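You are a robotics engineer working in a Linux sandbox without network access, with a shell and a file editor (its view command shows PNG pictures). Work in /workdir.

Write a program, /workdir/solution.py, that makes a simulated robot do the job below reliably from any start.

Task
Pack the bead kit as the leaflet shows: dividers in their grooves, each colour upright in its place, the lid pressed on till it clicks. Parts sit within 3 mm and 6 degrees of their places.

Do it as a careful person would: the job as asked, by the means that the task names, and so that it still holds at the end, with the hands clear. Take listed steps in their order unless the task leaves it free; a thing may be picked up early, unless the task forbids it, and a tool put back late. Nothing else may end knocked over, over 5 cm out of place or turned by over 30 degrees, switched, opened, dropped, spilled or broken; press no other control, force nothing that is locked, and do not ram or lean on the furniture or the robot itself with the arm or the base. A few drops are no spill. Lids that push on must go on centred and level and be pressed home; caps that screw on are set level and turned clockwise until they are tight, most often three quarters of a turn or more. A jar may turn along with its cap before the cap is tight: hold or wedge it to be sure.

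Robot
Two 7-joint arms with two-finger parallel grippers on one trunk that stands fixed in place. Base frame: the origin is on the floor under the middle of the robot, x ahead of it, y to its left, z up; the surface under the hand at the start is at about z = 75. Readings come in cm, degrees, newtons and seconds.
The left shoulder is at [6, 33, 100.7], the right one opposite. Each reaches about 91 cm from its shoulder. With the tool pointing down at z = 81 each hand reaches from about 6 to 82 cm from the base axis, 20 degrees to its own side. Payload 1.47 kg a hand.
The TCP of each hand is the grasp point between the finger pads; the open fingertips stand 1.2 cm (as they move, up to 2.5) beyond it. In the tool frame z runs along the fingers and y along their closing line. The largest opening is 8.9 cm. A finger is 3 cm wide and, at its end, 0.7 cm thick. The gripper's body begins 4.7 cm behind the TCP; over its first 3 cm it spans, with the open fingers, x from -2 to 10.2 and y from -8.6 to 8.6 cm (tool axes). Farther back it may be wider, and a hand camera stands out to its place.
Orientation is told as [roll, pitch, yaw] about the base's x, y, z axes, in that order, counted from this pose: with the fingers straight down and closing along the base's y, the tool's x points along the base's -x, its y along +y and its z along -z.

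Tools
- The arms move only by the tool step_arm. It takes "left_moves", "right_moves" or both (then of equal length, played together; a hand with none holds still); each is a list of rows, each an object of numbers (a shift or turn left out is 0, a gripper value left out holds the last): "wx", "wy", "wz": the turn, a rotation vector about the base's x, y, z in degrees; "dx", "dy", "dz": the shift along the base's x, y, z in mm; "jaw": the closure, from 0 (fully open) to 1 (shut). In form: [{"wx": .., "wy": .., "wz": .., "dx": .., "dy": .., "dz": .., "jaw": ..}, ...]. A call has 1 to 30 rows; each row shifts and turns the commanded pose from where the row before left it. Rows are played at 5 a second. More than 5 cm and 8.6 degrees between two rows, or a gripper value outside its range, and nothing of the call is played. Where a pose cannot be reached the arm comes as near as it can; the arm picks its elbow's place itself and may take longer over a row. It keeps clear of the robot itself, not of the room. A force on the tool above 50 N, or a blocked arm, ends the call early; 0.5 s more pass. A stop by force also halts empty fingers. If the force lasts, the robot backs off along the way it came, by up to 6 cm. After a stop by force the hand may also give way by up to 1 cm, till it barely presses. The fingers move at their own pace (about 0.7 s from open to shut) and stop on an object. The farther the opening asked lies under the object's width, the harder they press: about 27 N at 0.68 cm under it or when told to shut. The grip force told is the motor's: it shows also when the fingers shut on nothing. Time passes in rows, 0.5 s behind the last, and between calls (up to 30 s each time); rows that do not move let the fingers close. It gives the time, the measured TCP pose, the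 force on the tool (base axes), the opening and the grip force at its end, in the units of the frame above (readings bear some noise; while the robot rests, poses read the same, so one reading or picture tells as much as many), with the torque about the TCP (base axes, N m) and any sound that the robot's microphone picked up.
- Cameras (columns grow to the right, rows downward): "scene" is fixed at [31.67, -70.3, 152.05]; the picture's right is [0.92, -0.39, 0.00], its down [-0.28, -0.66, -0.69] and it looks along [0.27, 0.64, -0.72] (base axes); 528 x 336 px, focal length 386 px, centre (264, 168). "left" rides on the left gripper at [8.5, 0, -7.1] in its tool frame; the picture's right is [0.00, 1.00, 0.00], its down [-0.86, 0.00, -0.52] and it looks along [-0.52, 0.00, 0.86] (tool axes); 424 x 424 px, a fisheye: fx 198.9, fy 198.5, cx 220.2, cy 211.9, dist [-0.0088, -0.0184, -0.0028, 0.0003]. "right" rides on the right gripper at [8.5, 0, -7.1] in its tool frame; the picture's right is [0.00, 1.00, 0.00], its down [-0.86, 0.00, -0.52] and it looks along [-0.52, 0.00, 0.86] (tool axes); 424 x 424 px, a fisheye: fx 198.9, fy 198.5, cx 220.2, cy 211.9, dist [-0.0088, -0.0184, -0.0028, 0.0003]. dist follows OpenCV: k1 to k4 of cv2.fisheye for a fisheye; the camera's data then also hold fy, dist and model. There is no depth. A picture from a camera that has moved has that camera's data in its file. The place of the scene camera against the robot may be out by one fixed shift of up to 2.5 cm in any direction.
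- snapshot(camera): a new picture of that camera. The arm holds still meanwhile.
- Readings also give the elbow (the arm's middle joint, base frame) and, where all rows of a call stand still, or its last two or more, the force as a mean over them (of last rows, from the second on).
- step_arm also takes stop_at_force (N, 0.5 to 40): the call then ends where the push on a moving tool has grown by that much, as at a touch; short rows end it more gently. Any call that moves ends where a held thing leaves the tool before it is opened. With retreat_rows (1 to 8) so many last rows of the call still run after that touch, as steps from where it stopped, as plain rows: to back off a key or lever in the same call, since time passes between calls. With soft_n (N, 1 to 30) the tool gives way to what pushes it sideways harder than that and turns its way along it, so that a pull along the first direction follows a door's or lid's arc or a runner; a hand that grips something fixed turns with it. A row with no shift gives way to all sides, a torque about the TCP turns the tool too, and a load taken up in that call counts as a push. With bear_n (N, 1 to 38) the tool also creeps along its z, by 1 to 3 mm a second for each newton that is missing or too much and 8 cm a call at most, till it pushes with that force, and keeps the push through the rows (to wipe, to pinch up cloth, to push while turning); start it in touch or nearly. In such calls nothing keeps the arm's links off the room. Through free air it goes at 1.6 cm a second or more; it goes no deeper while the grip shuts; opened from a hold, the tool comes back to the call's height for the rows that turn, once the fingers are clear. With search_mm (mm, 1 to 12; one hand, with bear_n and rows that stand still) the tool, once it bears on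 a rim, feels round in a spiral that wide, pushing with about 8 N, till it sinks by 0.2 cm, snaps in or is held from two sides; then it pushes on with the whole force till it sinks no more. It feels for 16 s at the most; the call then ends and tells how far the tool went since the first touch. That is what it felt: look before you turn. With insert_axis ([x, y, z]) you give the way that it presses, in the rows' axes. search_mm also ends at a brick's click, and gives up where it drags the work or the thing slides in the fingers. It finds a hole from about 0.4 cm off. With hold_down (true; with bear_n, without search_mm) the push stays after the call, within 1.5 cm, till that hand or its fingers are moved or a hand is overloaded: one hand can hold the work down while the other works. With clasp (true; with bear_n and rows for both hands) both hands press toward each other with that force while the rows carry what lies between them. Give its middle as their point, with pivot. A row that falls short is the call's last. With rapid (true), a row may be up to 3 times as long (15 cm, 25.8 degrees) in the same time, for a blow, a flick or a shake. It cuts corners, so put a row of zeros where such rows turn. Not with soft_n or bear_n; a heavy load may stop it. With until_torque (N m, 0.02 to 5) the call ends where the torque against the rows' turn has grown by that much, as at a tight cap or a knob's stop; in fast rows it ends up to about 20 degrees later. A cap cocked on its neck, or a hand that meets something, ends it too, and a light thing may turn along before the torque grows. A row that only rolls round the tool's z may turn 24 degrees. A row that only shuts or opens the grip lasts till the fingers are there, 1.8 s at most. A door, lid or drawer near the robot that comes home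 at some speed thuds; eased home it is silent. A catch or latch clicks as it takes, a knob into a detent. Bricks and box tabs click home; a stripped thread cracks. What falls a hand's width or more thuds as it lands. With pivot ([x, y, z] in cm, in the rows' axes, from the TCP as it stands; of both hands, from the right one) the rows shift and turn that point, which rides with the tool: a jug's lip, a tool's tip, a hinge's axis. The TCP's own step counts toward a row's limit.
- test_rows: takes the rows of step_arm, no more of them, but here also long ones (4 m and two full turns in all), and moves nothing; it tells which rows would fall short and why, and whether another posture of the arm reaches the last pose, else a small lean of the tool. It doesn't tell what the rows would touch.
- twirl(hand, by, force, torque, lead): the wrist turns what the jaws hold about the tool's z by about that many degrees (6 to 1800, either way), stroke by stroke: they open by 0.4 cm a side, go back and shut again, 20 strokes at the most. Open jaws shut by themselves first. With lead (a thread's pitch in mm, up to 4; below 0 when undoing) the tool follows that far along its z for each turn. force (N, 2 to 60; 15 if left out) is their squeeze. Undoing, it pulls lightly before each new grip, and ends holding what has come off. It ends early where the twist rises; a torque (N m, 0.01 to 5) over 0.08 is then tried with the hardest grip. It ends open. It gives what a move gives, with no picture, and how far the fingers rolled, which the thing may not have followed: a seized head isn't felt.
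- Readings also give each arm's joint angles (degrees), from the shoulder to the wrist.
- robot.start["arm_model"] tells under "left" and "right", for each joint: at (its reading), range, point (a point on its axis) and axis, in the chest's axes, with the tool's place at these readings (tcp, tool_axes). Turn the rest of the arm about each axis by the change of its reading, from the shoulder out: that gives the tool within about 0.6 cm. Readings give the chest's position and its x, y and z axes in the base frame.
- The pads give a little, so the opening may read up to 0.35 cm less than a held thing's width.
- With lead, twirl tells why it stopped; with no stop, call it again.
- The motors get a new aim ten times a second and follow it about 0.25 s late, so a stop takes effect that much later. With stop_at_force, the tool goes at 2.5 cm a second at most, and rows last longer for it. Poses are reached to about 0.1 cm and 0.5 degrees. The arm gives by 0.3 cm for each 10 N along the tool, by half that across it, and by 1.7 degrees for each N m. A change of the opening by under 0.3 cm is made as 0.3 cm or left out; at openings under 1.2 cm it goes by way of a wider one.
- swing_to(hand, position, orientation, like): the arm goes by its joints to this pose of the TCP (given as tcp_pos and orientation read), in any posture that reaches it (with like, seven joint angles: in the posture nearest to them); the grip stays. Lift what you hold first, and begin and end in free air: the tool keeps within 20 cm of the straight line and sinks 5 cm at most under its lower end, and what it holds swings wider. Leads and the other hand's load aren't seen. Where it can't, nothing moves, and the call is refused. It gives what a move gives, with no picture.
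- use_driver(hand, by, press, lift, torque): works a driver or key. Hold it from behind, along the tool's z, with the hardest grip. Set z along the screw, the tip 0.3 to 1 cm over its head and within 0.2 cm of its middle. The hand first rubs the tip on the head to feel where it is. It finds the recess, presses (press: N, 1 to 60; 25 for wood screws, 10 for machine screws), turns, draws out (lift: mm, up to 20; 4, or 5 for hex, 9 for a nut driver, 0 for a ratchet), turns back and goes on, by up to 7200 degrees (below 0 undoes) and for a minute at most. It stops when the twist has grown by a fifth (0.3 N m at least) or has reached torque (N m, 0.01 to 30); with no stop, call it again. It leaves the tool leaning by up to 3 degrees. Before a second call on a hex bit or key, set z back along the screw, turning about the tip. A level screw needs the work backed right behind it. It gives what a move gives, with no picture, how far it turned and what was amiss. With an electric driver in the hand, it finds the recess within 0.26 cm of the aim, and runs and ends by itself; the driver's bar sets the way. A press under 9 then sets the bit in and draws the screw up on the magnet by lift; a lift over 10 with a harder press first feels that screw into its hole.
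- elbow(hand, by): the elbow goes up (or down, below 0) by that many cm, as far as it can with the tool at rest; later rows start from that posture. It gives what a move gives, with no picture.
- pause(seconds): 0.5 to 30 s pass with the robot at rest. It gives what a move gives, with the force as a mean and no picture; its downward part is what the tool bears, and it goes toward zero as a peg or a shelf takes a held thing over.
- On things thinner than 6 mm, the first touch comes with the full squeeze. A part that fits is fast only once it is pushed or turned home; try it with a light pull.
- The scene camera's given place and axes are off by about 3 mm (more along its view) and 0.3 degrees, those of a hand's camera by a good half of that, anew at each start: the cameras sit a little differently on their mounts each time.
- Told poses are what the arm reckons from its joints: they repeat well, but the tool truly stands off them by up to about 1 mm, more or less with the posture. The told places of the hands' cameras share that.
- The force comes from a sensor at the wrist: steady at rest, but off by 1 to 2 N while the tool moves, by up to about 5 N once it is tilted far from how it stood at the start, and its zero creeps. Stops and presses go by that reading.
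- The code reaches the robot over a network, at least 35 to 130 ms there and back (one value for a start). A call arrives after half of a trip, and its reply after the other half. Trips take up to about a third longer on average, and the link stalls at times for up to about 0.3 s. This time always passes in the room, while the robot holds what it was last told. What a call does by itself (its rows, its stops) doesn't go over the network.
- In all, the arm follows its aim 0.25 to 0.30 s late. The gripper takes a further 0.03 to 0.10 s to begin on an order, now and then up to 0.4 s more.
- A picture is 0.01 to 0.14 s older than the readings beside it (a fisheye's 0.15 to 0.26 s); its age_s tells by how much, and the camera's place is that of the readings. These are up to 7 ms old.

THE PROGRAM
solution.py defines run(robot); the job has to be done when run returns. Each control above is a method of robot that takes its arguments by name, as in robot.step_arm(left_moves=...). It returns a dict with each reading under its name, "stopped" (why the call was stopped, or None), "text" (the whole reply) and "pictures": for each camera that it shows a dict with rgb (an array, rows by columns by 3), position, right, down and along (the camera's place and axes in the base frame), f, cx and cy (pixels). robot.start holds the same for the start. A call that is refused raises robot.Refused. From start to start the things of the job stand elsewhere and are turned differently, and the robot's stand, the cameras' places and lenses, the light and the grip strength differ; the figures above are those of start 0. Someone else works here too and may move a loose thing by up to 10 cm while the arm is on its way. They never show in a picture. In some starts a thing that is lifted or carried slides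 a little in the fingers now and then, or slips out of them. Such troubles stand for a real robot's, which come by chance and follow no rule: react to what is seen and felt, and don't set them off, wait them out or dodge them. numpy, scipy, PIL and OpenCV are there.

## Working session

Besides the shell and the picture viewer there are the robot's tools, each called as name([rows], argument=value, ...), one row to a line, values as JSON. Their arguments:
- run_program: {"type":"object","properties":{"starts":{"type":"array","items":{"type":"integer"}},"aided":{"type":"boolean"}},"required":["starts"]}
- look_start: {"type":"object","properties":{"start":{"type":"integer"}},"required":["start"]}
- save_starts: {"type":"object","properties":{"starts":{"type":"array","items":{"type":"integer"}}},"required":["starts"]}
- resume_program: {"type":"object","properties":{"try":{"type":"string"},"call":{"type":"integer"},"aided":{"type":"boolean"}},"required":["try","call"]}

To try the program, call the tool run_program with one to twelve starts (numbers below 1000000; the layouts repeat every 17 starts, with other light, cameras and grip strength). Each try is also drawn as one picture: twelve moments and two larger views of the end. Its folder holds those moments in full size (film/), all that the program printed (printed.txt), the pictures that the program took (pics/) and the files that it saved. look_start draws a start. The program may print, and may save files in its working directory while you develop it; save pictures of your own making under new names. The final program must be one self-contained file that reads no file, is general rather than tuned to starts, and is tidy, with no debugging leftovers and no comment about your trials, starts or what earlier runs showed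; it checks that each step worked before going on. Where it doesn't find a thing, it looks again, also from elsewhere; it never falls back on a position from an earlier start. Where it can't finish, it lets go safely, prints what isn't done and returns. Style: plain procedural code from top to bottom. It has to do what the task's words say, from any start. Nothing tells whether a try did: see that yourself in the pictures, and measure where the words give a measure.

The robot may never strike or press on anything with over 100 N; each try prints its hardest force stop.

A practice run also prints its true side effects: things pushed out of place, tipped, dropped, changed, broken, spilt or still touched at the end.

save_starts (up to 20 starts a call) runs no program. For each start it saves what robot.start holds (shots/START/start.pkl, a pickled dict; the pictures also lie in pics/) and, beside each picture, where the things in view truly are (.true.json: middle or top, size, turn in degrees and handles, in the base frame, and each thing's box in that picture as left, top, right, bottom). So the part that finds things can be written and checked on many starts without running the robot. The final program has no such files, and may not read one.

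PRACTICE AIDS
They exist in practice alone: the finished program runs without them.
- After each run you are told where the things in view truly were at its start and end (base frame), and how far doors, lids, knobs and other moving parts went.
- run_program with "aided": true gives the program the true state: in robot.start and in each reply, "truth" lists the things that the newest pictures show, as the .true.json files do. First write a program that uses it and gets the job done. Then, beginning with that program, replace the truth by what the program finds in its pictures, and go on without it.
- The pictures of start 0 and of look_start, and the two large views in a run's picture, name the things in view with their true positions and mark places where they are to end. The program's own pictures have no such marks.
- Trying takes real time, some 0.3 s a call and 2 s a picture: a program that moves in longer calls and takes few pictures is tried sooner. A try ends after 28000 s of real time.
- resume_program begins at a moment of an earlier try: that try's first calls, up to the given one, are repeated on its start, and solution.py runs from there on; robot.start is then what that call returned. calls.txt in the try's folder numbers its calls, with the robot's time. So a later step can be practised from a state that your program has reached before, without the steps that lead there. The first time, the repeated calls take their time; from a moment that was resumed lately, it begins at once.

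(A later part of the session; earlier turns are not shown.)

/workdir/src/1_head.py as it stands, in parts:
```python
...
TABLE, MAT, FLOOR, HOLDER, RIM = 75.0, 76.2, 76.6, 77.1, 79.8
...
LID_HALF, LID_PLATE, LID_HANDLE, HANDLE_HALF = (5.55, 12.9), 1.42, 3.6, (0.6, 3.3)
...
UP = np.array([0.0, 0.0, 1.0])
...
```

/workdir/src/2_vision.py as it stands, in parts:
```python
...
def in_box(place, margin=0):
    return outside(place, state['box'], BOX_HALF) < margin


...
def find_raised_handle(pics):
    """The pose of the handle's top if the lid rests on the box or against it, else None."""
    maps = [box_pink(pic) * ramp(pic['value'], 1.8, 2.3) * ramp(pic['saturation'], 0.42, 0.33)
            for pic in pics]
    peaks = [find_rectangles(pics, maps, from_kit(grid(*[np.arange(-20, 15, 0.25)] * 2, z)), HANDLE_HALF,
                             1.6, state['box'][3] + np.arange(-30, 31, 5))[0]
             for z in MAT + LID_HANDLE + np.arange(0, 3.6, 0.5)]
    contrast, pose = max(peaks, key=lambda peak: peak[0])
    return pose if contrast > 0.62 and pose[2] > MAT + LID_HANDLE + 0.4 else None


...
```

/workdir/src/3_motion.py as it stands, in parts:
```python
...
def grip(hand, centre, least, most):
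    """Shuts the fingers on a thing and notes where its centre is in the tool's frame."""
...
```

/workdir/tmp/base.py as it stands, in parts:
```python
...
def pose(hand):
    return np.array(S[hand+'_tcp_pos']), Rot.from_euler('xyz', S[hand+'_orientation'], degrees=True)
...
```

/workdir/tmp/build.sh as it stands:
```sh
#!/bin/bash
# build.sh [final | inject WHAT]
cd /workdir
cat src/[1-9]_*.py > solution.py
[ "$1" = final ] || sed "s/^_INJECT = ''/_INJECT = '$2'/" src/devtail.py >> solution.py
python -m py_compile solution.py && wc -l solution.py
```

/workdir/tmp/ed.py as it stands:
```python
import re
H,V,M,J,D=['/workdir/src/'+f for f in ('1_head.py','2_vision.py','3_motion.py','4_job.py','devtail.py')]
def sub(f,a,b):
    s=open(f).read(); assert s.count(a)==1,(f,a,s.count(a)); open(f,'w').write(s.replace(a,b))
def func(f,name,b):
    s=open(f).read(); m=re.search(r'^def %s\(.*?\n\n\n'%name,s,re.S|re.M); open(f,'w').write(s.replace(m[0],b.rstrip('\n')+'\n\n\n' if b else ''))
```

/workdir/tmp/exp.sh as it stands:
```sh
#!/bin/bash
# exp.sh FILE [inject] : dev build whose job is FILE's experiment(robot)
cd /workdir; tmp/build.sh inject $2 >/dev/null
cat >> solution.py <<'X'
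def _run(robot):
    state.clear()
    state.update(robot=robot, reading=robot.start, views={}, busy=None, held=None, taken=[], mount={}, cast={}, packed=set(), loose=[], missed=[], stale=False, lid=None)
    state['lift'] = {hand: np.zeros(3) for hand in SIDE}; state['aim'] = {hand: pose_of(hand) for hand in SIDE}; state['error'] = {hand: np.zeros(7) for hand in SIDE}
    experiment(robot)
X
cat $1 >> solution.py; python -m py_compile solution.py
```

```bash
cd /workdir; sed -n 1,330p src/4_job.py
```

```text
# ---------------------------------------------------------------- getting to know the scene

def locate_box(pics):
    """Takes the box's rough pose from where pink lies on dark. Tells whether it was found."""
    area = grid(np.arange(25, 95, 0.5), np.arange(-50, 50, 0.5), RIM - 1)
    maps = [np.maximum(box_pink(pic), 0.6 * ramp(pic['value'], 1.5, 1.9)) for pic in pics]
    [(contrast, pose)] = find_rectangles(pics, maps, area, BOX_HALF, 3, np.arange(-90, 90, 2.5))
    if contrast > 0.65:
        state['box'] = pose + [0, 0, 1, 0]
    return contrast > 0.65


def measure_box(pic, reach=8):
    """Updates the box's pose, which has some play in its holder."""
    pose, quality = fit_box(pic, reach)
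    if quality < 0.6:
        raise Setback('the box is not where it was')
    state['box'] = pose


def view_of_box(hand, aside, height):
    tips = from_kit([-3, SIDE[hand] * aside, RIM + height])
    travel(hand, tool_pose(tips, state['box'][3]), opening=0)
    call('pause', seconds=0.5)
    return look(hand)


def calibrate(hand):
    """Finds the arm's error in height by touching the box's floor, and then its camera's error."""
    state['box'], quality = fit_box(view_of_box(hand, 2, 8), 16)
    if quality < 0.3:
        raise Setback('the %s camera has no clear view of the box' % hand)
    travel(hand, tool_pose(from_kit([-2, SIDE[hand] * 4, RIM + 1]), state['box'][3]))
    if not lower(hand, FLOOR + TIP - 0.7) or pose_of(hand)[2] > FLOOR + TIP + 0.7:
        raise Setback('the floor of the box is not where it should be')
    state['lift'][hand] += (FLOOR + TIP - pose_of(hand)[2]) * UP
    state['aim'][hand] = pose_of(hand)
    pics = [view_of_box(hand, *view) for view in ((0, 4), (11, 4), (4, 12))]
    state['box'] = fit_box(pics[0], 16)[0]
    state['error'][hand], quality = fit_camera(pics)
    if quality < 0.6:
        raise Setback('the views of the %s camera do not agree' % hand)
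    measure_box(corrected(pics[0], state['error'][hand]), 12)


def survey(hand, shift=0):
    """Pictures of the hand's half of the mat from several places."""
    pics = []
    for x, y, turn in ((-4, 4, 35), (4, 20, 35), (-10, 20, 35), (-5, 35, 35), (6, 28, 170)):
        travel(hand, view_pose(hand, x + shift, SIDE[hand] * (y - abs(shift)), 93, turn), opening=0)
        pics.append(look(hand))
    state['views'][hand], state['taken'] = pics, []


def all_views():
    return [pic for pics in state['views'].values() for pic in pics]


def search(find):
    """What a finder finds in the survey pictures; if nothing, it surveys anew."""
    found = find(all_views()) if state['views'] else None
    for shift in (0, 5, -5):
        if found is not None:
            break
        for hand in sorted(SIDE, key=lambda hand: hand != state['busy']):
            survey(hand, shift)
        found = find(all_views())
    if found is None:
        raise Setback('it is nowhere to be seen')
    return found


def get_ready():
    state['error'] = {hand: np.zeros(7) for hand in SIDE}
    state.pop('box', None)
    pics = [look(hand) for hand in SIDE]
    for hand in SIDE:
        park(hand)
    for hand, x, y in (('left', 53, 4), ('right', 58, -12), ('left', 48, 20), ('right', 45, -20)):
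        travel(hand, np.array([x, y, 100, 0, 0, 0.0]), opening=0)
        pics.append(look(hand))
        if locate_box(pics):
            break
    else:
        raise Setback('the box is nowhere to be seen')
    for hand in SIDE:
        calibrate(hand)
        survey(hand)
    state['racks'] = [(pose, length) for length in (LONG, SHORT)
                      for pose in find_dividers(all_views(), length)]


# ---------------------------------------------------------------- dividers

def plan_divider(centre, line, groove, groove_line):
    """The hand, yaw, pitch and grip offset with which both rack and groove are in reach."""
    plans = []
    for hand in SIDE:
        yaw = wrist_yaw(hand, centre, line, 180)
        final = yaw + wrap(groove_line - yaw, 180)
        for pitch in (0, 10, -10, 15, -15, 20, -20, 25, -25):
            shift = 2.3 * np.sign(pitch)
            far = max(strain(hand, place + shift * heading(way), way, pitch, 0.5)
                      for place, way in ((centre, yaw), (groove, final)))
            plans.append((20 * far + abs(pitch) + stretch(hand, centre) / 100, hand, yaw, pitch, shift))
    return min(plans)[1:]


def pick_divider(pose, length, groove):
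    """Looks at a standing divider from just above and grips it. Returns the hand."""
    hand, yaw, pitch, shift = plan_divider(pose[:3], pose[3] + 90, groove[:3], groove[3] + 90)
    for _ in range(3):
        travel(hand, tool_pose(pose[:3] + shift * heading(yaw) + 2.5 * UP, yaw, pitch), opening=1.8)
        pic, rough = look(hand), pose
        pose, quality = fit_outline(pic, pic['white'], rectangle((0.1, length / 2)), pose, 10)
        if quality < 0.4:
            raise Setback('the divider is not where it was')
        yaw += wrap(pose[3] + 90 - yaw, 180)
        if np.linalg.norm(pose[:2] - rough[:2]) < 0.5:
            break
    depth = 0.97 - 1.5 * abs(np.sin(np.radians(pitch)))
    goal = tool_pose(pose[:3] + shift * heading(yaw) - depth * UP, yaw, pitch)
    line_up(hand, raised(goal, 1.5))
    lower(hand, goal[2], 4, 0.6)
    grip(hand, pose[:3], 0.1, 0.5)
    return hand


def length_of(index):
    """The long divider has index 0, and the short ones follow from left to right."""
    return SHORT if index else LONG


def groove_of(index):
    """The flat pose of a divider's top edge when it is home."""
    along, turn = (CELL * (2.5 - index), 90) if index else (0, 0)
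    return np.r_[from_kit([0, along, FLOOR + DIVIDER_HEIGHT]), state['box'][3] + turn]


def insert_divider(hand, index):
    _, _, _, _, pitch, yaw = state['aim'][hand]
    yaw += wrap(groove_of(index)[3] + 90 - yaw, 180)
    hover = carrying_pose(hand, groove_of(index)[:3] + (RIM - FLOOR + 1.7) * UP, yaw, pitch)
    rise(hand, hover[2], 1.0)
    move(hand, hover, 2.0, rest=3)
    pic = look(hand)
    measure_box(pic)
    yaw += wrap(groove_of(index)[3] + 90 - yaw, 180)
    home = groove_of(index)[:3]
    if index:
        crossing, quality = fit_divider_sides(pic, np.r_[home, state['box'][3]], 7, (0,))
        home += np.clip(crossing[:3] - home, -0.2, 0.2) * 0.7 * (quality > 0.5)
    else:
        home += 0.05 * heading(yaw)
    allowed = 1.5 if index and abs(pitch) < 5 else 0.5
    if not feel_in(hand, carrying_pose(hand, home, yaw, pitch), RIM - FLOOR + 0.4, allowed):
        raise Setback('the divider does not go into its grooves')
    release(hand, 1.5)


def look_down(hand, place):
    """A picture from above a place in the box, with the box's pose brought up to date."""
    travel(hand, np.r_[place[:2], TRAVEL, 0, 0, state['box'][3]], opening=5.5)
    pic = look(hand)
    measure_box(pic)
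    return pic


def divider_is_home(index):
    """Looks whether a divider runs along its grooves, and feels whether both halves are down."""
    half = length_of(index) / 2
    hand = hand_for(*groove_of(index)[:3] + np.outer([half, -half], heading(groove_of(index)[3] + 90)))
    pic = look_down(hand, groove_of(index))
    groove = groove_of(index)
    pose, quality = fit_divider_sides(pic, groove, 2 * half)
    ends = pose[:3] + np.outer([half, -half], heading(pose[3] + 90))
    if quality < 0.5 or outside(ends, groove, (0.3, 2 * half)).max() > 0:
        return False
    for along in (half - 2.4, 2.4 - half):
        goal = tool_pose(groove[:3] + along * heading(groove[3] + 90),
                         wrist_yaw(hand, groove, groove[3], 180))
        travel(hand, raised(goal, 2.5), opening=0)
        if not lower(hand, goal[2] - 0.6) or abs(pose_of(hand)[2] - goal[2]) > 0.3:
            return False
    return True


def look_at_stray(stray):
    """Fits a stray divider anew from close by. A lying one gets its top edge on its pose's y."""
    place, pics = stray['pose'][:3], []
    hand = nearer_hand(place)
    way = azimuth(hand, place)
    for ahead, aside, turn in ((3, -6, 35), (3, 6, 35), (0, 3, 125)):
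        x, y, _ = to_kit(place + turned([ahead, SIDE[hand] * aside, 0], way))
        travel(hand, view_pose(hand, x, y, TRAVEL + 2, turn), opening=4.6)
        pics.append(look(hand))
    stray = fit_stray(pics, stray['pose'], stray['length'])
    pose = stray['pose']
    if stray['lying'] and top_side(pics, stray) < 0:
        pose[3:] = -pose[3], -pose[4], pose[5] + 180
    pose[2] = max(pose[2], MAT + (0.2 if stray['lying'] else DIVIDER_HEIGHT))
    pose[3:5] *= abs(pose[3:5]) > [12 if in_box(pose[:3]) else 90, 5]
    return stray


def finger_outline(opening, depth):
    """Points on the outsides of both fingers, from a place that lies this deep between them."""
    return np.array([(x, side * (opening / 2 + y), z - depth) for x in (-1.5, 0, 1.5) for side in (1, -1)
                     for y, z in ((0, 0), (FINGER, 0), (1.45, 0.9), (1.9, 3))])


def plan_stray_grip(stray, dividers):
    """The hand, pose and opening for a stray divider, and whether that hold can stand it up.

    A standing one is taken by its faces. A lying one is taken by its edges, and best so that
    enough of it is left ahead for the other hand. None where the fingers have no room.
    """
    pose, lying, end = stray['pose'], stray['lying'], stray['length'] / 2 + 0.7
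    opening, depth, leans = (2.8, -0.2, [0]) if lying else (1.5, 0.8, [0, 20, -20])
    fingers, plans = finger_outline(opening, depth), []
    for along, way, lean in product(np.linspace(-end, end, 33), (1, -1), leans):
        place, axes = pose[:3] + along * frame(pose[3:])[0], frame(pose[3:] + [lean, 0, 0])
        room = clearance(place + fingers @ axes, pose[:3], in_box(pose[:3]), dividers).min()
        handy = not lying or (way == 1 and along < stray['length'] / 2 + 0.4 - APART)
        for hand in SIDE if room > 0.05 else ():
            yaw = wrist_yaw(hand, place, pose[5] + 90 - 90 * way)
            goal = np.r_[place + (TIP - 0.97) * axes[2], way * (pose[3] + lean), way * pose[4], yaw]
            cost = (abs(along + APART / 2 * lying) / 4 - place[2] - 4 * min(room, 0.4) + abs(lean) / 25
                    + 3 * strain(hand, place, yaw, goal[4]) + stretch(hand, place) / 50
                    + abs(SIDE[hand] * yaw - 35) / 300 - 3 * handy)
            plans.append((cost, hand, goal, opening, handy))
    return min(plans, key=lambda plan: plan[0])[1:] if plans else None


def drag_stray(stray, dividers):
    """Draws a stray divider with the fingertips to where it can be gripped, if a way is free."""
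    pose, fingers = stray['pose'], finger_outline(0, -0.2) @ frame([0, 0, stray['pose'][5]])
    for size, turn in product((3, 6), (90, -90, 0, 180) if stray['lying'] else (90, -90)):
        way = heading(pose[5] + turn)
        path = pose[:3] + np.outer(np.linspace(0.5, size + 0.5, 7), way)
        free = clearance(path[:, None] + fingers, pose[:3], in_box(pose[:3]), dividers).min() > 0
        if free and plan_stray_grip(dict(stray, pose=pose + np.r_[size * way, 0, 0, 0]), dividers):
            hand = hand_for(*path)
            nudge(hand, path[0], size * way, wrist_yaw(hand, path[0], pose[5], 180))
            return


def grip_stray(stray, dividers):
    """Grips and lifts a stray divider. Returns the hand, and whether its hold can stand it up."""
    plan = plan_stray_grip(stray, dividers)
    if plan is None:
        drag_stray(stray, dividers)
        raise Setback('the stray divider leaves no room for the fingers')
    hand, goal, opening, handy = plan
    travel(hand, raised(goal, 4), opening)
    line_up(hand, raised(goal, 1.8))
    if lower(hand, goal[2], 2) and stray['lying']:
        play(hand, state['aim'][hand], 1, rest=4, bear_n=3)
        state['aim'][hand][2] = pose_of(hand)[2]
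    if stray['lying']:
        grip(hand, stray['pose'][:3] - 0.2 * UP, 1.7, 2.3)
    else:
        grip(hand, stray['pose'][:3], 0.1, 0.5)
    rise(hand, TRAVEL + 1, 1.0)
    return hand, handy


def hand_over(giver):
    """The other hand takes by its faces the divider that this one holds by its edges. Returns it."""
    taker = spare = next(hand for hand in SIDE if hand != giver)
    angles = {hand: [45, 0, 70 + 90 * SIDE[hand]] for hand in SIDE}
    along, across, normal = frame(angles[giver])
    offer = np.r_[MEETING - APART / 2 * along + state['held'][2] * normal, angles[giver]]
    travel(giver, np.r_[offer[:3], 0, 0, state['aim'][giver][5]])
    move(giver, offer, rest=2)
    top = offer[:3] + state['held'] @ tool_axes(angles[giver]) + DIVIDER_HEIGHT / 2 * across
    goal = np.r_[MEETING + APART / 2 * along + TIP * across, angles[taker]]
    state['busy'] = taker
    try:
        travel(taker, drawn_back(goal, 7), opening=2.6)
        move(taker, goal, 1.0, rest=2)
        grip(taker, top, 0.1, 0.5)
        spare = giver
    finally:
        set_opening(spare, 3)
        move(spare, drawn_back(state['aim'][spare], 8), 1.5, rest=0)
        park(spare)
        state['busy'] = giver if spare == taker else taker
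    move(taker, np.r_[goal[:3], 0, 0, goal[5]], rest=0)
    return taker


def set_on_lid(hand, stray):
    """Stands or lays the held divider on the lid's plate, and notes its new pose."""
    lid, (*place, _, _, line) = state['lid'], stray['pose']
    shift, turn = ([3.3, 0, 0], 90) if stray['length'] == LONG else ([0, 7.5, 0], 0)
    top = min((lid[:3] + side * turned(shift, lid[3]) for side in (1, -1)),
              key=lambda spot: np.linalg.norm(spot - place))
    top[2] += 0.3 if stray['lying'] else DIVIDER_HEIGHT
    yaw = wrist_yaw(hand, top, lid[3] + turn, 180)
    stray['pose'] = np.r_[top, 0, 0, yaw + 180 * round((line - state['source'][5]) / 180)]
    state['source'] = goal = carrying_pose(hand, top, yaw, 0)
    travel(hand, raised(goal, 4), step=2.0)
    move(hand, raised(goal, 1.2), 1.5, rest=0)
    if stray['lying']:
        lower(hand, top[2] + TIP, 2)
    elif not lower(hand, goal[2] - 0.8, 2):
        raise Setback('there is nothing under the divider')
    release(hand, state['width'] + 1.5)
    rise(hand, TRAVEL)


def recover_divider(index):
    """Stands a divider that has gone astray on the lid. Returns its flat pose; None if none is."""
    search(find_lid)
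    racked = [pose for pose in find_dividers(all_views(), length_of(index))
              if any(np.linalg.norm(pose[:2] - rack[:2]) < 1 for rack, _ in state['racks'])]
    if len(racked) >= (5 - index if index else 1):
        return None
    placed = [(groove_of(n), length_of(n)) for n in range(index)]
    known = placed + state['racks']
    looks = map(look_at_stray, find_strays(all_views(), length_of(index), known)[:3])
    stray = next((fit for fit in looks if is_stray(fit, known, 0.25)), None)
    if stray is None:
        return None
    note_rounds(all_views())
    state['views'].clear()
    for _ in range(2):
```

```bash
cd /workdir; sed -n '331,$p' src/4_job.py; cat tmp/e8.py
```

```text
        hand, handy = grip_stray(stray, placed + state['racks'][index + 1:])
        if handy and stray['lying']:
            hand, stray['lying'] = hand_over(hand), False
        set_on_lid(hand, stray)
        if handy:
            return np.r_[stray['pose'][:3], stray['pose'][5] - 90]
    raise Setback('the stray divider will not stand up')


def put_divider(index):
    if state['stale'] and divider_is_home(index):
        return
    length, pose = length_of(index), recover_divider(index) if state['stale'] else None
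    if pose is None:
        pose = search(lambda pics: next((pose for pose in find_dividers(pics, length) if all(
            np.linalg.norm(pose[:2] - taken[:2]) > 1.5 for taken in state['taken'])), None))
    insert_divider(pick_divider(pose, length, groove_of(index)), index)
    state['taken'].append(pose)
    if not divider_is_home(index):
        raise Setback('the divider is not in its grooves')


# ---------------------------------------------------------------- packs and reels

def cell_of(index):
    return from_kit([ROW * (0.5 - index // 5), CELL * (2 - index % 5), FLOOR + HEIGHT / 2])


def note_rounds(pics):
    """Notes the packs and reels that are still to be packed, leaving out false finds."""
    wanted = [kind for index, kind in enumerate(LEAFLET) if index not in state['packed']]
    known = [cell_of(index) for index in state['packed']]
    state['lid'], state['loose'] = find_lid(pics), []
    for kind in dict.fromkeys(wanted):
        things = find_rounds(pics, kind)
        for thing in things:
            thing['quality'] -= sum(0.15 for missed in state['missed'] if missed['kind'] == kind
                                    and np.linalg.norm(missed['centre'] - thing['centre']) < 2)
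        for thing in sorted(things, key=lambda thing: -thing['quality']):
            if (kind in wanted and thing['quality'] > 0.45
                    and all(np.linalg.norm(thing['centre'] - place) > 2.4 for place in known)):
                state['loose'].append(thing)
                known.append(thing['centre'])
                wanted.remove(kind)


def choose_round(index, pics=None):
    """The loose thing for a cell; of two reels, the one on the cell's side."""
    if pics is not None:
        note_rounds(pics)
    side = np.sign(to_kit(cell_of(index))[1])
    things = [thing for thing in state['loose'] if thing['kind'] == LEAFLET[index]]
    return max(things, default=None, key=lambda thing: (
        min(thing['quality'], 0.8) + 0.15 * side * np.sign(to_kit(thing['centre'])[1])))


def clearance(places, own, inside=False, dividers=()):
    """How far places in or outside the box are from whatever stands as high, but the thing at own."""
    beyond = outside(places, state['box'], BOX_HALF)
    gaps = [(-beyond - WALL if inside else beyond, RIM),
            (outside(abs(to_kit(places)), np.r_[BOX_HALF, 0, 0] - [0.2, 0.2, 0, 0], 1.2), HOLDER)]
    gaps += [(outside(places, pose, (0.7, length / 2 - 0.7)), MAT + 0.8) for pose, length in state['racks']]
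    gaps += [(outside(places, pose, (0.1, length / 2)), pose[2] - 0.3) for pose, length in dividers]
    if state['lid'] is not None:
        gaps += [(outside(places, state['lid'], LID_HALF), MAT + LID_PLATE),
                 (outside(places, state['lid'], HANDLE_HALF), MAT + LID_HANDLE)]
    centres = [cell_of(index) for index in state['packed']]
    centres += [thing['centre'] for thing in state['loose']]
    gaps += [(np.linalg.norm((places - centre)[..., :2], axis=-1) - RADIUS, centre[2] + RADIUS)
             for centre in centres if np.linalg.norm(centre - own) > 2]
    return np.min([np.where(places[..., 2] < top + 0.2, gap, 99) for gap, top in gaps], 0)


def free_spot(hand, thing, hands):
    """A clear place on the hand's half of the mat that these hands all reach."""
    spots = grid(np.arange(-16, 8.0), SIDE[hand] * np.arange(16, 29.0), MAT).reshape(-1, 3)
    places = from_kit(spots)
    strains = [max(36 - stretch(hand, place), 0) + sum(strain(one, place, margin=2) for one in hands)
               for place in places]
    score = np.minimum(clearance(places, thing['centre']), 5.5) - strains - 0.03 * abs(spots[:, 1])
    return places[score.argmax()]


def plan_fingers(centre, tips, yaw):
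    """Finds room for a finger on each side. Returns the room, the tips' middle and the opening."""
    gaps = np.arange(0.05, 0.75, 0.05)
    rooms, faces = [], []
    for side in (1, -1):
        fingers = grid(np.linspace(-1.5, 1.5, 5), side * (RADIUS + gaps + FINGER / 2), 0)
        room = clearance(tips + turned(fingers, yaw), centre, in_box(centre)).min(0) - FINGER / 2
        best = np.minimum(room, gaps).argmax()
        rooms.append(min(room[best], gaps[best]))
        faces.append(RADIUS + gaps[best])
    return min(rooms), tips + (faces[0] - faces[1]) / 2 * heading(yaw + 90), sum(faces)


def plan_grasp(hand, thing):
    """The pose in which to grip a pack or reel, the opening, and the room for the fingers."""
    centre, tilt = thing['centre'], thing['tilt']
    if tilt >= 90 and thing.get('laid'):
        yaw = thing['yaw'] + 180 if tilt == 90 else state['box'][3] + 90 * SIDE[hand]
        tips = centre + 0.4 * axis_of(tilt, thing['yaw']) + 0.5 * tool_axes([0, -25, yaw])[2]
        return tool_pose(tips, wrist_yaw(hand, centre, yaw), -25), 4.6, 0.7
    tips = centre - {0: -0.6, 28: 0.0, 180: -0.6}.get(tilt, 0.8) * UP
    sunk = in_box(centre) and tips[2] < FLOOR + DIVIDER_HEIGHT + 0.3
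    if sunk:
        tips[2] = FLOOR + DIVIDER_HEIGHT + 0.1
    turns = np.arange(0, 360, {28: 180, 58: 180, 90: 90}.get(tilt, 10))
    first = thing['yaw'] if tilt % 180 else state['box'][3]
    plans = []
    for turn, shift in product(turns, (0, 0.9, -0.9)):
        yaw, by_ends = wrist_yaw(hand, centre, first + turn), tilt == 90 and turn % 180 != 0
        if sunk and not by_ends and tilt == 90:
            continue
        room, middle, opening = plan_fingers(centre, tips + shift * heading(yaw), yaw)
        camera = to_kit(centre - 10 * heading(yaw))[0]
        wound = SIDE[hand] * (yaw - azimuth(hand, centre))
        for pitch in (0, -10, 10, -20, 20):
            cost = (abs(pitch) / 30 - 2 * room - 10 * min(room, 0.1) + abs(wound - 35) / 300
                    + max(10 - wound, wound - 320, 0) / 30 + max(camera - 14, 0) / 3
                    + strain(hand, centre, yaw, pitch) + 2.5 * by_ends + 2 * abs(shift))
            plans.append((cost, tool_pose(middle, yaw, pitch), opening, room))
    return min(plans, key=lambda plan: plan[0])[1:]


def grasp_round(hand, thing):
    """Grips a thing. One that leaves no room for the fingers is drawn clear instead."""
    centre = thing['centre']
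    goal, opening, room = plan_grasp(hand, thing)
    if room < 0.04:
        ways = 1.2 * np.array([heading(way) for way in range(0, 360, 15)])
        way = ways[clearance(centre + ways - UP, centre, in_box(centre)).argmax()]
        nudge(hand, centre + HEIGHT / 2 * UP, way, state['box'][3])
        return False
    travel(hand, raised(goal, 3.8), opening)
    if not feel_in(hand, goal, 2.6 if thing['tilt'] else 1.3, 0.55, 0):
        raise Setback('the fingers are held up')
    grip(hand, centre, 2.4, 3.7)
    return True


def pick_round(hand, thing):
    """Looks at a thing from the side and from just above, updates its pose, and grips it."""
    for _ in range(5):
        goal = plan_grasp(hand, thing)[0]
        above = drawn_back(goal, 4.2)
        easy = from_kit([-6, SIDE[hand] * 14, 0])
        aside = min((thing['centre'] + side * 12 * heading(goal[5] + 90) for side in (1, -1)),
                    key=lambda place: np.linalg.norm((place - easy)[:2]))
        aside = view_pose(hand, *to_kit(aside)[:2], max(TRAVEL, above[2]))
        travel(hand, np.r_[aside[:5], goal[5]], opening=4.6)
        pics = [look(hand)]
        travel(hand, above)
        pics.append(look(hand))
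        seen = fit_round(pics, thing['kind'], thing['centre'])
        latest = fit_round(pics[1:], thing['kind'], seen['centre'], 0.4)
        if min(seen['quality'], latest['quality']) < 0.45:
            state['missed'].append(thing)
            raise Setback('it is not where it was')
        thing.update(seen)
        change = plan_grasp(hand, thing)[0] - goal
        if np.linalg.norm(change[:3]) < 1.2 and grasp_round(hand, thing):
            rise(hand, max(TRAVEL - 1, goal[2] + 1.5))
            return
    raise Setback('it gives no hold')


def set_aside(hand, thing, hands):
    """Sets the held thing down on a free place: upright if it can, else ready to be stood up."""
    _, _, _, _, pitch, yaw = state['aim'][hand]
    place, outward = free_spot(hand, thing, hands), state['box'][3] + 90 * SIDE[hand]
    lean = thing['tilt'] * round(heading(thing['yaw']) @ heading(yaw))
    if thing.get('laid') and thing['tilt'] >= 90:
        place, yaw, pitch, tilt = thing['centre'], outward, 52, thing['tilt'] - 90
    elif thing['tilt'] >= 58:
        yaw, tilt = wrist_yaw(hand, place, yaw + outward + 180 - thing['yaw']), max(thing['tilt'], 90)
    else:
        yaw = outward if lean else azimuth(hand, place) + 35 * SIDE[hand]
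        pitch, tilt = np.clip(pitch - lean, -25, 50), 0
    centre = np.r_[place[:2], MAT + RADIUS]
    goal = carrying_pose(hand, centre, yaw, pitch)
    move(hand, raised(goal, max(TRAVEL - 1 - goal[2], 5)), 2.0, rest=0)
    move(hand, raised(goal, 1.8), 1.5, rest=0)
    lower(hand, goal[2] - 1.2)
    thing.update(centre=centre, tilt=tilt, yaw=outward + 180, laid=True)
    release(hand, 4.8)
    move(hand, raised(drawn_back(state['aim'][hand], 2), 2), 1.0, rest=0)


def stand_in_cell(hand, index):
    hover = carrying_pose(hand, cell_of(index), state['box'][3], 0)
    move(hand, raised(hover, TRAVEL - 0.5 - hover[2]), 2.5, rest=3)
    measure_box(look(hand))
    goal = carrying_pose(hand, cell_of(index), state['box'][3], 0)
    move(hand, raised(goal, 2.4), 1.5, rest=0)
    line_up(hand, raised(goal, 1.0))
    lower(hand, goal[2] - 0.3)
    release(hand, state['width'] + 0.38)
    rise(hand, TRAVEL - 1, 1.0)


def centre_in_cell(index, allowed):
    """Looks into a cell and slides its thing to the middle. Tells whether it stands there."""
    state['packed'].discard(index)
    hand, doubtful = hand_for(cell_of(index)), state['stale']
    for tries in range(6):
        pic = look_down(hand, cell_of(index))
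        centre, quality = fit_top(pic, LEAFLET[index], cell_of(index))
        miss = np.linalg.norm(centre - cell_of(index))
        if quality < 0.6 or miss > 1.4 or fit_round([pic], LEAFLET[index], centre, 0.4)['tilt']:
            return False
        if miss < allowed + 0.015 * tries and not doubtful:
            state['packed'].add(index)
            return True
        top = nudge(hand, centre + HEIGHT / 2 * UP, cell_of(index) - centre, state['box'][3])
        if abs(top - FLOOR - HEIGHT) > 0.25:
            return False
        doubtful = False
    raise Setback('it is off the middle of its cell')


def put_round(index):
    thing = None if state['stale'] else choose_round(index)
    if state['stale'] and centre_in_cell(index, 0.12):
        return
    thing = thing or search(lambda pics: choose_round(index, pics))
    for _ in range(6):
        hand = nearer_hand(thing['centre'])
        able = [one for one in SIDE if strain(one, cell_of(index)) + strain(one, thing['centre']) == 0]
        if thing['tilt'] == 0 and able and hand not in able:
            hand = able[0]
        pick_round(hand, thing)
        square = abs(state['aim'][hand][4]) < 1 and abs(state['held'][0]) < 0.6
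        if thing['tilt'] == 0 and hand in able and square:
            break
        set_aside(hand, thing, {hand, nearer_hand(cell_of(index))})
    else:
        raise Setback('it will not stand up')
    stand_in_cell(hand, index)
    state['loose'] = [other for other in state['loose'] if other is not thing]
    if not centre_in_cell(index, 0.12):
        raise Setback('it does not stand in its cell')


def check_round(index):
    """Makes sure that a packed thing has kept its place."""
    if state['stale']:
        put_round(index)
    elif not centre_in_cell(index, 0.17):
        raise Setback('it no longer stands in its cell')


# ---------------------------------------------------------------- lid

def lay_lid_aside(hand, handle):
    """Lifts a lid that rests askew off the box and lays it in front. Returns its flat pose."""
    yaw = wrist_yaw(hand, handle, handle[3] + 90, 180)
    goal = tool_pose(handle[:3] - 1.1 * UP, yaw)
    travel(hand, raised(goal, 4), opening=3.4)
    lower(hand, goal[2])
    grip(hand, handle[:3] - (LID_HANDLE - LID_PLATE) * UP, 0.9, 1.5)
    rise(hand, TRAVEL + 2, 1.0)
    pose = np.r_[from_kit([-BOX_HALF[0] - LID_HALF[0] - 2.5, 0, MAT + LID_PLATE]), state['box'][3]]
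    goal = carrying_pose(hand, pose[:3], yaw + wrap(pose[3] + 90 - yaw, 180), 0)
    move(hand, raised(goal, TRAVEL + 2 - goal[2]), 1.5)
    lower(hand, goal[2] - 1.5, 2)
    release(hand, 4)
    return pose


def pick_lid(hand, pose):
    handle = (LID_HANDLE - LID_PLATE) * UP
    for height in (8, 2):
        yaw = wrist_yaw(hand, pose, pose[3] + 90, 180)
        travel(hand, tool_pose(pose[:3] + handle + height * UP, yaw), opening=4)
        pic = look(hand)
        pose, quality = fit_outline(pic, pic['white'], rectangle(LID_HALF), pose, 10)
        if quality < 0.5:
            raise Setback('the lid is not where it was')
    goal = tool_pose(pose[:3] + handle - 1.6 * UP, wrist_yaw(hand, pose, pose[3] + 90, 180))
    line_up(hand, raised(goal, 1.8))
    lower(hand, goal[2], 4, 0.6)
    grip(hand, pose[:3], 0.9, 1.5)


def lid_is_level(hand):
    """Feels with the shut fingertips whether the handle is as low as that of a well seated lid."""
    top = from_kit([0, 0, RIM + 0.3 + LID_HANDLE - LID_PLATE])
    goal = tool_pose(top, wrist_yaw(hand, top, state['box'][3] + 90, 180))
    rise(hand, goal[2] + 1.5)
    travel(hand, raised(goal, 1.5), opening=0)
    return lower(hand, goal[2] - 0.6, 4) and pose_of(hand)[2] < goal[2] + 0.25


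def press_lid(hand):
    for force in (12, 20, 26, 32, 38, 38):
        play(hand, state['aim'][hand], 1.0, rest=8, bear_n=force)
        if 'snap' in state['reading']['text']:
            return rise(hand, TRAVEL + 4)
    raise Setback('the lid does not click')


def put_lid():
    hand, handle = nearer_hand(state['box']), None
    if state['stale']:
        survey(hand)
        handle = find_raised_handle(all_views())
    if handle is not None and np.linalg.norm(to_kit(handle[:3])[:2]) < 0.7 and lid_is_level(hand):
        return press_lid(hand)
    pick_lid(hand, search(find_lid) if handle is None else lay_lid_aside(hand, handle))
    yaw = wrist_yaw(hand, state['box'], state['box'][3] + 90, 180)
    goal = carrying_pose(hand, from_kit([0, 0, RIM + 0.3]), yaw, 0)
    rise(hand, goal[2] + 3, 1.0)
    move(hand, raised(goal, 3), 1.5)
    feel_in(hand, goal, 1.6, 0.6)
    release(hand, 3)
    if not lid_is_level(hand):
        raise Setback('the lid does not sit level on the box')
    press_lid(hand)


# ---------------------------------------------------------------- the job

def attempt(what, step, *arguments):
    """Does a step, with fresh looks after each setback. Tells whether it got done."""
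    state['stale'] = False
    for _ in range(7):
        try:
            step(*arguments)
            return True
        except Setback as setback:
            print('%s: %s.' % (what, setback))
            state['stale'] = True
            state['views'].clear()
            if state['busy']:
                let_go(state['busy'])
    return False


def run(robot):
    state.clear()
    state.update(robot=robot, reading=robot.start, views={}, busy=None, held=None, taken=[],
                 mount={}, cast={}, packed=set(), loose=[], missed=[])
    state['lift'] = {hand: np.zeros(3) for hand in SIDE}
    state['aim'] = {hand: pose_of(hand) for hand in SIDE}
    steps = [('looking round', get_ready), ('long divider', put_divider, 0)]
    steps += [('short divider %d' % n, put_divider, n) for n in range(1, 5)]
    steps += [('cell %d (%s)' % (n + 1, kind), put_round, n) for n, kind in enumerate(LEAFLET)]
    steps += [('check of cell %d' % (n + 1), check_round, n) for n in (9, 4, 3, 8, 7, 2, 1, 6, 5, 0)]
    steps += [('lid', put_lid)]
    for done, step in enumerate(steps):
        if not attempt(*step):
            print('Not done: %s and the %d steps after it.' % (step[0], len(steps) - done - 1))
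            break
    else:
        print('The kit is packed and its lid has clicked.')
    if state['busy']:
        attempt('moving clear', park, state['busy'])
def setup73():
    state['box'] = np.array([59, 10.1, RIM, 0]); state['busy'] = 'left'
    state['error'] = {'left': np.array([0.29,0.09,-0.23,0.05,-0.05,-0.01,0.43]), 'right': np.array([0.35,-0.08,-0.19,0.14,-0.18,-0.17,0.08])}
    state['racks'] = [(np.r_[from_kit([9.5, 0, 78.2]), 0], LONG)] + [(np.r_[from_kit([3, 18.5 + 4 * k, 78.2]), 90], SHORT) for k in range(4)]
    state['packed'] = set(range(10))

_XS = [-10.8, -6, -2.8, -0.5, -0.15]
_pl = pick_lid
def pick_lid(hand, pose):
    _pl(hand, pose)
    if _XS:
        x = _XS.pop(0); rise(hand, 86, 1.0)
        _drop(hand, np.r_[from_kit([0, 0, 86]), 0, 0, 90], 1.5, lambda P: abs(to_kit(P)[:, 0] - x) < 0.1)
def experiment(robot):
    setup73(); survey('left'); print(attempt('lid', put_lid)); park('left')
```

```bash
cd /workdir; grep -v '^   [0-9]' runs/041_start73/log.txt | cut -c1-220 | head -70
```

```text
     TRUTH long divider [59.0, 9.9, 77.6] -90.0 0
     TRUTH short divider [59.0, 17.3, 77.6] 0.0 0
     TRUTH short divider [59.0, 12.4, 77.6] 0.0 0
     TRUTH short divider [59.0, 7.5, 77.6] 0.0 0
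     TRUTH short divider [59.0, 2.6, 77.6] 0.0 0
     TRUTH pony bead pack [61.4, 19.6, 78.1] 80.0 0
     TRUTH pony bead pack [61.3, 14.9, 78.1] -159.0 0
     TRUTH pony bead pack [61.5, 10.0, 78.1] 155.0 0
     TRUTH pony bead pack [61.5, 5.1, 78.1] 64.0 0
     TRUTH elastic cord reel [61.4, 0.2, 78.1] 46.0 0
     TRUTH elastic cord reel [56.5, 19.7, 78.1] -61.0 0
     TRUTH pony bead pack [56.5, 14.9, 78.1] 68.0 0
     TRUTH pony bead pack [56.7, 10.0, 78.1] 134.0 0
     TRUTH pony bead pack [56.6, 5.0, 78.1] -174.0 0
     TRUTH pony bead pack [56.7, 0.1, 78.1] 57.0 0
     TRUTH bead kit lid [45.8, 10.0, 78.0] -90.0 0
>> survey (left)
  snap 0 left
  snap 1 left
  snap 2 left
  snap 3 left
  snap 4 left
>> put_lid ()
  = find_lid ((pic0, pic1, pic2, pic3, pic4)) -> [45.8  10.4  77.62  0.  ] (0.87)
>> pick_lid (left, [45.8  10.4  77.62  0.  ])
  snap 5 left
  = fit_outline  -> ([45.79  9.97 77.62  0.04], 1.00) 
  snap 6 left
  = fit_outline  -> ([45.78  9.98 77.62 -0.12], 0.97) 
## DROP at [-10.9  -0.1  86. ]
!! SETBACK in put_lid injected drop
>> let_go (left)
>> put_lid ()
>> survey (left)
  snap 7 left
     TRUTH bead kit lid [48.0, 10.1, 78.5] -90.0 5
  snap 8 left
  snap 9 left
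  snap 10 left
  snap 11 left
  = find_raised_handle  -> None 
  = find_lid ((pic7, pic8, pic9, pic10, pic11)) -> [47.8  10.15 77.62  0.  ] (0.90)
>> pick_lid (left, [47.8  10.15 77.62  0.  ])
  snap 12 left
  = fit_outline  -> ([48.18 10.03 77.62 -0.52], 0.66) 
  snap 13 left
  = fit_outline  -> ([48.33  9.96 77.62 -1.61], 0.38) 
!! SETBACK in pick_lid the lid is not where it was
!! SETBACK in put_lid the lid is not where it was
>> let_go (left)
>> put_lid ()
>> survey (left)
  snap 14 left
  snap 15 left
  snap 16 left
  snap 17 left
  snap 18 left
  = find_raised_handle  -> None 
  = find_lid ((pic14, pic15, pic16, pic17, pic18)) -> [47.8  10.15 77.62  0.  ] (0.90)
>> pick_lid (left, [47.8  10.15 77.62  0.  ])
  snap 19 left
  = fit_outline  -> ([48.18 10.03 77.62 -0.52], 0.66) 
  snap 20 left
  = fit_outline  -> ([48.3   9.95 77.62 -1.54], 0.39) 
!! SETBACK in pick_lid the lid is not where it was
!! SETBACK in put_lid the lid is not where it was
>> let_go (left)
>> put_lid ()
>> survey (left)
  snap 21 left
```

```bash
cd /workdir; cat > tmp/p1.py <<'X'
import sys; sys.path.insert(0,'tmp')
from ed import *
sub(V,'''"""The pose of the handle's top if the lid rests on the box or against it, else None."""''','''"""The pose of the handle's top if the lid rests on the box or right beside it, else None."""''')
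sub(V,"return pose if contrast > 0.62 and pose[2] > MAT + LID_HANDLE + 0.4 else None","return pose if contrast > 0.62 and in_box(pose[:3], LID_HALF[0] + 1.5) else None")
for f in (V,J,D):
    s=open(f).read().replace('find_raised_handle','find_handle_at_box'); open(f,'w').write(s)
X
python tmp/p1.py; tmp/exp.sh tmp/e8.py
```

```text
(no output)
```

resume_program(try="039_start73", call=549, aided=true)

```text
start 73: the program ran to its end; ended at 1014 s after 137 calls; force stops 0; side effects: none; picture: runs/042_start73/film.png
truly, at the start (base frame, cm): long divider middle [68.5, 10.0, 77.2], turned -90.0 degrees; short divider middle [62.0, 28.5, 77.2], turned 0.0 degrees; short divider middle [62.0, 32.5, 77.2], turned 0.0 degrees; short divider middle [62.0, 36.5, 77.2], turned 0.0 degrees; short divider middle [62.0, 40.5, 77.2], turned 0.0 degrees; pony bead pack middle [39.8, -9.3, 77.7], turned 61.0 degrees; pony bead pack middle [40.8, 26.4, 77.7], turned -139.0 degrees; pony bead pack middle [59.3, -6.4, 77.7], turned 155.0 degrees; pony bead pack middle [70.6, 43.2, 77.7], turned 104.0 degrees; elastic cord reel middle [73.2, -20.9, 77.0], turned 116.0 degrees; elastic cord reel middle [43.1, 32.8, 77.7], turned -32.0 degrees; pony bead pack middle [51.0, 48.0, 76.5], turned 117.0 degrees; pony bead pack middle [46.5, -7.2, 77.7], turned 134.0 degrees; pony bead pack middle [46.7, -22.4, 77.7], turned 165.0 degrees; pony bead pack middle [69.1, -14.4, 77.7], turned 38.0 degrees; bead kit lid middle [45.8, 10.0, 78.0], turned -90.0 degrees
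truly, at the end (base frame, cm): long divider middle [59.0, 9.9, 77.6], turned -90.0 degrees; short divider middle [59.0, 17.3, 77.6], turned 0.0 degrees; short divider middle [59.0, 12.4, 77.6], turned 0.0 degrees; short divider middle [59.0, 7.5, 77.6], turned 0.0 degrees; short divider middle [59.0, 2.6, 77.6], turned 0.0 degrees; pony bead pack middle [61.4, 19.7, 78.1], turned 79.0 degrees; pony bead pack middle [61.4, 14.9, 78.1], turned -159.0 degrees; pony bead pack middle [61.5, 10.0, 78.1], turned 154.0 degrees; pony bead pack middle [61.5, 5.1, 78.1], turned 64.0 degrees; elastic cord reel middle [61.4, 0.2, 78.1], turned 46.0 degrees; elastic cord reel middle [56.5, 19.8, 78.1], turned -61.0 degrees; pony bead pack middle [56.6, 14.9, 78.1], turned 67.0 degrees; pony bead pack middle [56.7, 10.0, 78.1], turned 134.0 degrees; pony bead pack middle [56.6, 5.1, 78.1], turned -175.0 degrees; pony bead pack middle [56.7, 0.2, 78.1], turned 56.0 degrees; bead kit lid middle [51.0, 10.2, 79.7], turned -94.0 degrees
lid: injected drop.
lid: injected drop.
lid: the fingers missed it.
lid: the fingers missed it.
lid: the fingers missed it.
lid: the fingers missed it.
lid: the fingers missed it.
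False
elbow 25.5 time 1014 pics 39 lift 0.00 0.00
```

```bash
cd /workdir; grep -n 'DROP' runs/042_start73/log.txt; awk '/DROP/{n++} n>=2' runs/042_start73/log.txt | cut -c1-200 | head -60
```

```text
45:## DROP at [-10.83  -0.08  86.  ]
91:## DROP at [-6.09  0.06 86.  ]
## DROP at [-6.09  0.06 86.  ]
   877 l [54.37, 10.22, 88.04] [-0.1, 0.3, 89.6] F [0.5, 0.2, -0.4] op 2.74 ey 28.8 j3 14.3 j7 -61.7   
   878 l [54.36, 10.22, 88.04] [-0.1, 0.3, 89.6] F [0.4, 0.2, -0.4] op 0.0 ey 28.8 j3 14.3 j7 -61.7   
!! SETBACK in put_lid injected drop
>> let_go (left)
   880 l [54.36, 10.22, 88.03] [-0.1, 0.3, 89.6] F [0.3, 0.2, -0.4] op 0.81 ey 28.8 j3 14.3 j7 -61.7   
   881 l [54.36, 10.21, 88.03] [-0.1, 0.3, 89.6] F [0.4, 0.2, -0.5] op 0.81 ey 28.8 j3 14.3 j7 -61.7   
>> put_lid ()
>> survey (left)
   884 l [54.99, 14.2, 93.01] [-0.2, 0.1, 14.0] F [0.4, 0.3, -0.5] op 0.0 ey 30.99 j3 22.7 j7 -141.1   
  snap 14 left
     TRUTH bead kit lid [51.3, 10.1, 79.7] -92.0 19
   886 l [63.0, 30.27, 93.01] [-0.1, 0.4, 32.2] F [0.3, 0.2, -0.2] op 0.0 ey 34.29 j3 14.1 j7 -141.6   
  snap 15 left
   888 l [48.96, 30.22, 93.01] [-0.1, 0.2, 31.0] F [0.4, 0.2, -0.3] op 0.0 ey 32.2 j3 14.8 j7 -146.7   
  snap 16 left
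   891 l [53.93, 45.27, 93.01] [-0.1, 0.6, 48.9] F [0.3, 0.3, -0.2] op 0.0 ey 35.48 j3 5.5 j7 -145.3   
  snap 17 left
   895 l [64.99, 38.21, 93.05] [0.0, 0.3, 174.9] F [0.3, 0.4, -0.2] op 0.0 ey 33.82 j3 -4.4 j7 -11.4   
  snap 18 left
  = find_handle_at_box  -> [50.75  9.85 80.8  -5.  ] 
>> lay_lid_aside (left, [50.75  9.85 80.8  -5.  ])
   899 l [50.72, 10.02, 86.17] [-0.2, 0.1, 84.9] F [0.4, 0.3, -0.3] op 3.4 ey 29.19 j3 17.3 j7 -64.0   
   902 l [50.73, 9.92, 82.45] [-0.2, 0.1, 84.9] F [0.3, 0.1, 0.6] op 3.4 ey 28.78 j3 16.6 j7 -62.5  TOUCH 
   904 l [50.76, 9.99, 82.5] [-0.4, 0.1, 85.6] F [0.9, 2.9, 0.7] op 1.55 ey 28.8 j3 16.4 j7 -61.9   
!! SETBACK in lay_lid_aside the fingers missed it
!! SETBACK in put_lid the fingers missed it
>> let_go (left)
   905 l [50.77, 9.89, 82.48] [-0.4, 0.1, 85.1] F [0.4, 0.3, -0.2] op 2.33 ey 28.81 j3 16.5 j7 -62.2   
   907 l [50.73, 9.9, 85.96] [-0.4, 0.1, 85.1] F [0.5, 0.3, -0.4] op 2.33 ey 29.21 j3 17.3 j7 -63.5   
>> put_lid ()
>> survey (left)
   910 l [55.0, 14.05, 93.04] [0.0, 0.2, 13.9] F [0.4, 0.4, -0.3] op 0.0 ey 30.98 j3 23.7 j7 -140.7   
  snap 19 left
     TRUTH bead kit lid [51.1, 10.2, 79.7] -94.0 19
   912 l [62.9, 30.16, 92.97] [-0.1, 0.2, 32.0] F [0.5, 0.2, -0.2] op 0.0 ey 34.31 j3 15.0 j7 -141.3   
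  snap 20 left
   914 l [48.93, 30.11, 92.99] [-0.2, 0.1, 31.4] F [0.4, 0.5, -0.3] op 0.0 ey 32.09 j3 15.7 j7 -146.3   
  snap 21 left
   917 l [53.89, 45.11, 92.99] [0.2, 0.1, 49.1] F [0.4, 0.4, -0.3] op 0.0 ey 35.5 j3 6.4 j7 -144.4   
  snap 22 left
   921 l [64.96, 38.09, 92.98] [0.1, 0.0, 174.7] F [0.5, 0.4, -0.3] op 0.0 ey 33.99 j3 -3.4 j7 -11.3   
  snap 23 left
  = find_handle_at_box  -> [50.75 10.1  80.8  -5.  ] 
>> lay_lid_aside (left, [50.75 10.1  80.8  -5.  ])
   925 l [50.63, 10.06, 86.15] [-0.1, -0.2, 85.0] F [0.3, 0.4, -0.2] op 3.4 ey 29.29 j3 18.1 j7 -63.4   
   928 l [50.69, 10.05, 82.48] [-0.2, -0.2, 85.0] F [-0.9, 0.8, 1.3] op 3.37 ey 28.88 j3 17.3 j7 -61.9  TOUCH 
   930 l [50.71, 10.08, 82.52] [-0.3, -0.2, 85.5] F [0.6, 1.0, 0.8] op 1.52 ey 28.91 j3 17.2 j7 -61.4   
!! SETBACK in lay_lid_aside the fingers missed it
!! SETBACK in put_lid the fingers missed it
>> let_go (left)
   931 l [50.72, 10.08, 82.42] [-0.3, -0.2, 85.0] F [0.5, 0.4, -0.2] op 2.33 ey 28.9 j3 17.3 j7 -61.8   
   933 l [50.67, 10.05, 85.98] [-0.3, -0.2, 85.0] F [0.5, 0.3, -0.4] op 2.33 ey 29.3 j3 18.1 j7 -63.2   
>> put_lid ()
>> survey (left)
   936 l [54.99, 14.17, 92.94] [-0.1, 0.0, 13.8] F [0.5, 0.3, -0.3] op 0.0 ey 31.1 j3 24.5 j7 -140.6   
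  snap 24 left
   938 l [63.0, 30.11, 92.97] [-0.1, 0.0, 32.3] F [0.4, 0.3, -0.3] op 0.0 ey 34.38 j3 15.8 j7 -140.6   
  snap 25 left
   940 l [49.01, 30.1, 92.93] [-0.1, -0.1, 31.3] F [0.3, 0.3, -0.3] op 0.0 ey 32.09 j3 16.6 j7 -146.3   
```

```bash
cd /workdir; cat > tmp/p1.py <<'X'
import sys; sys.path.insert(0,'tmp')
from ed import *
sub(J,'''    grip(hand, handle[:3] - (LID_HANDLE - LID_PLATE) * UP, 0.9, 1.5)''','''    grip(hand, handle[:3] - (LID_HANDLE - LID_PLATE) * UP, 0.9, 2.1)''')
X
python tmp/p1.py; tmp/exp.sh tmp/e8.py
```

```text
(no output)
```

resume_program(try="039_start73", call=549, aided=true)

```text
start 73: the program ran to its end; ended at 1084 s after 183 calls; force stops 0; side effects: none; picture: runs/043_start73/film.png
truly, at the start (base frame, cm): long divider middle [68.5, 10.0, 77.2], turned -90.0 degrees; short divider middle [62.0, 28.5, 77.2], turned 0.0 degrees; short divider middle [62.0, 32.5, 77.2], turned 0.0 degrees; short divider middle [62.0, 36.5, 77.2], turned 0.0 degrees; short divider middle [62.0, 40.5, 77.2], turned 0.0 degrees; pony bead pack middle [39.8, -9.3, 77.7], turned 61.0 degrees; pony bead pack middle [40.8, 26.4, 77.7], turned -139.0 degrees; pony bead pack middle [59.3, -6.4, 77.7], turned 155.0 degrees; pony bead pack middle [70.6, 43.2, 77.7], turned 104.0 degrees; elastic cord reel middle [73.2, -20.9, 77.0], turned 116.0 degrees; elastic cord reel middle [43.1, 32.8, 77.7], turned -32.0 degrees; pony bead pack middle [51.0, 48.0, 76.5], turned 117.0 degrees; pony bead pack middle [46.5, -7.2, 77.7], turned 134.0 degrees; pony bead pack middle [46.7, -22.4, 77.7], turned 165.0 degrees; pony bead pack middle [69.1, -14.4, 77.7], turned 38.0 degrees; bead kit lid middle [45.8, 10.0, 78.0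], turned -90.0 degrees
truly, at the end (base frame, cm): long divider middle [59.1, 9.9, 77.6], turned -90.0 degrees; short divider middle [59.0, 17.3, 77.6], turned 0.0 degrees; short divider middle [59.0, 12.4, 77.6], turned 0.0 degrees; short divider middle [59.1, 7.5, 77.6], turned 0.0 degrees; short divider middle [59.1, 2.6, 77.6], turned 0.0 degrees; pony bead pack middle [61.4, 19.6, 78.1], turned 80.0 degrees; pony bead pack middle [61.4, 14.9, 78.1], turned -159.0 degrees; pony bead pack middle [61.6, 10.0, 78.1], turned 155.0 degrees; pony bead pack middle [61.6, 5.1, 78.1], turned 64.0 degrees; elastic cord reel middle [61.5, 0.2, 78.1], turned 46.0 degrees; elastic cord reel middle [56.5, 19.7, 78.1], turned -61.0 degrees; pony bead pack middle [56.6, 14.9, 78.1], turned 68.0 degrees; pony bead pack middle [56.7, 10.0, 78.1], turned 134.0 degrees; pony bead pack middle [56.7, 5.0, 78.1], turned -174.0 degrees; pony bead pack middle [56.7, 0.1, 78.1], turned 57.0 degrees; bead kit lid middle [59.1, 9.9, 80.4], turned -90.0 degrees
lid: injected drop.
lid: injected drop.
lid: injected drop.
lid: injected drop.
lid: injected drop.
True
elbow 25.7 time 1084 pics 40 lift 0.00 0.00
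```

```bash
cd /workdir; grep -n "contrasts\|'fits'" src/*.py; sed -n '/^def find_dividers/,/^def fit_divider_sides/p' src/2_vision.py; awk 'length>105{print FILENAME": "FNR": "length}' src/[1-4]*.py
```

```text
src/2_vision.py:289:    state['contrasts'] = found
src/2_vision.py:307:    state['contrasts'] = []
src/2_vision.py:313:        state['contrasts'].append((contrast, np.r_[pose[:3], 100*grey]))
src/2_vision.py:523:    state['fits'] = fits
src/devtail.py:53:for _n in ('find_dividers', 'find_lid'): _wrap(_n, extra=lambda: _fmt([c for c, p in state['contrasts']]))
src/devtail.py:57:    if len(pics) < 3: _log('  = fit_round', len(pics), _fmt(r), _fmt(np.array([f[0] for f in state['fits']])))
def find_dividers(pics, length):
    """The dividers of this length that stand outside the box, the nearest to the box first."""
    yaws = state['box'][3] + (0 if length == LONG else 90) + np.arange(-4, 5, 2)
    found = find_rectangles(pics, [thin_lines(pic) for pic in pics],
                            kit_area(1.5, 0.15, MAT + DIVIDER_HEIGHT), (0.3, length / 2), 1.4, yaws, 8)
    state['contrasts'] = found
    poses = [pose for contrast, pose in found if contrast > 0.33 and not in_box(pose[:3], 1.5)]
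    return sorted(poses, key=lambda pose: np.linalg.norm(to_kit(pose[:3])[:2]))


def fit_divider_sides(pic, pose, length, free=(0, 1, 3)):
src/2_vision.py: 126: 106
src/2_vision.py: 210: 106
src/2_vision.py: 273: 110
src/2_vision.py: 366: 108
src/4_job.py: 392: 108
```

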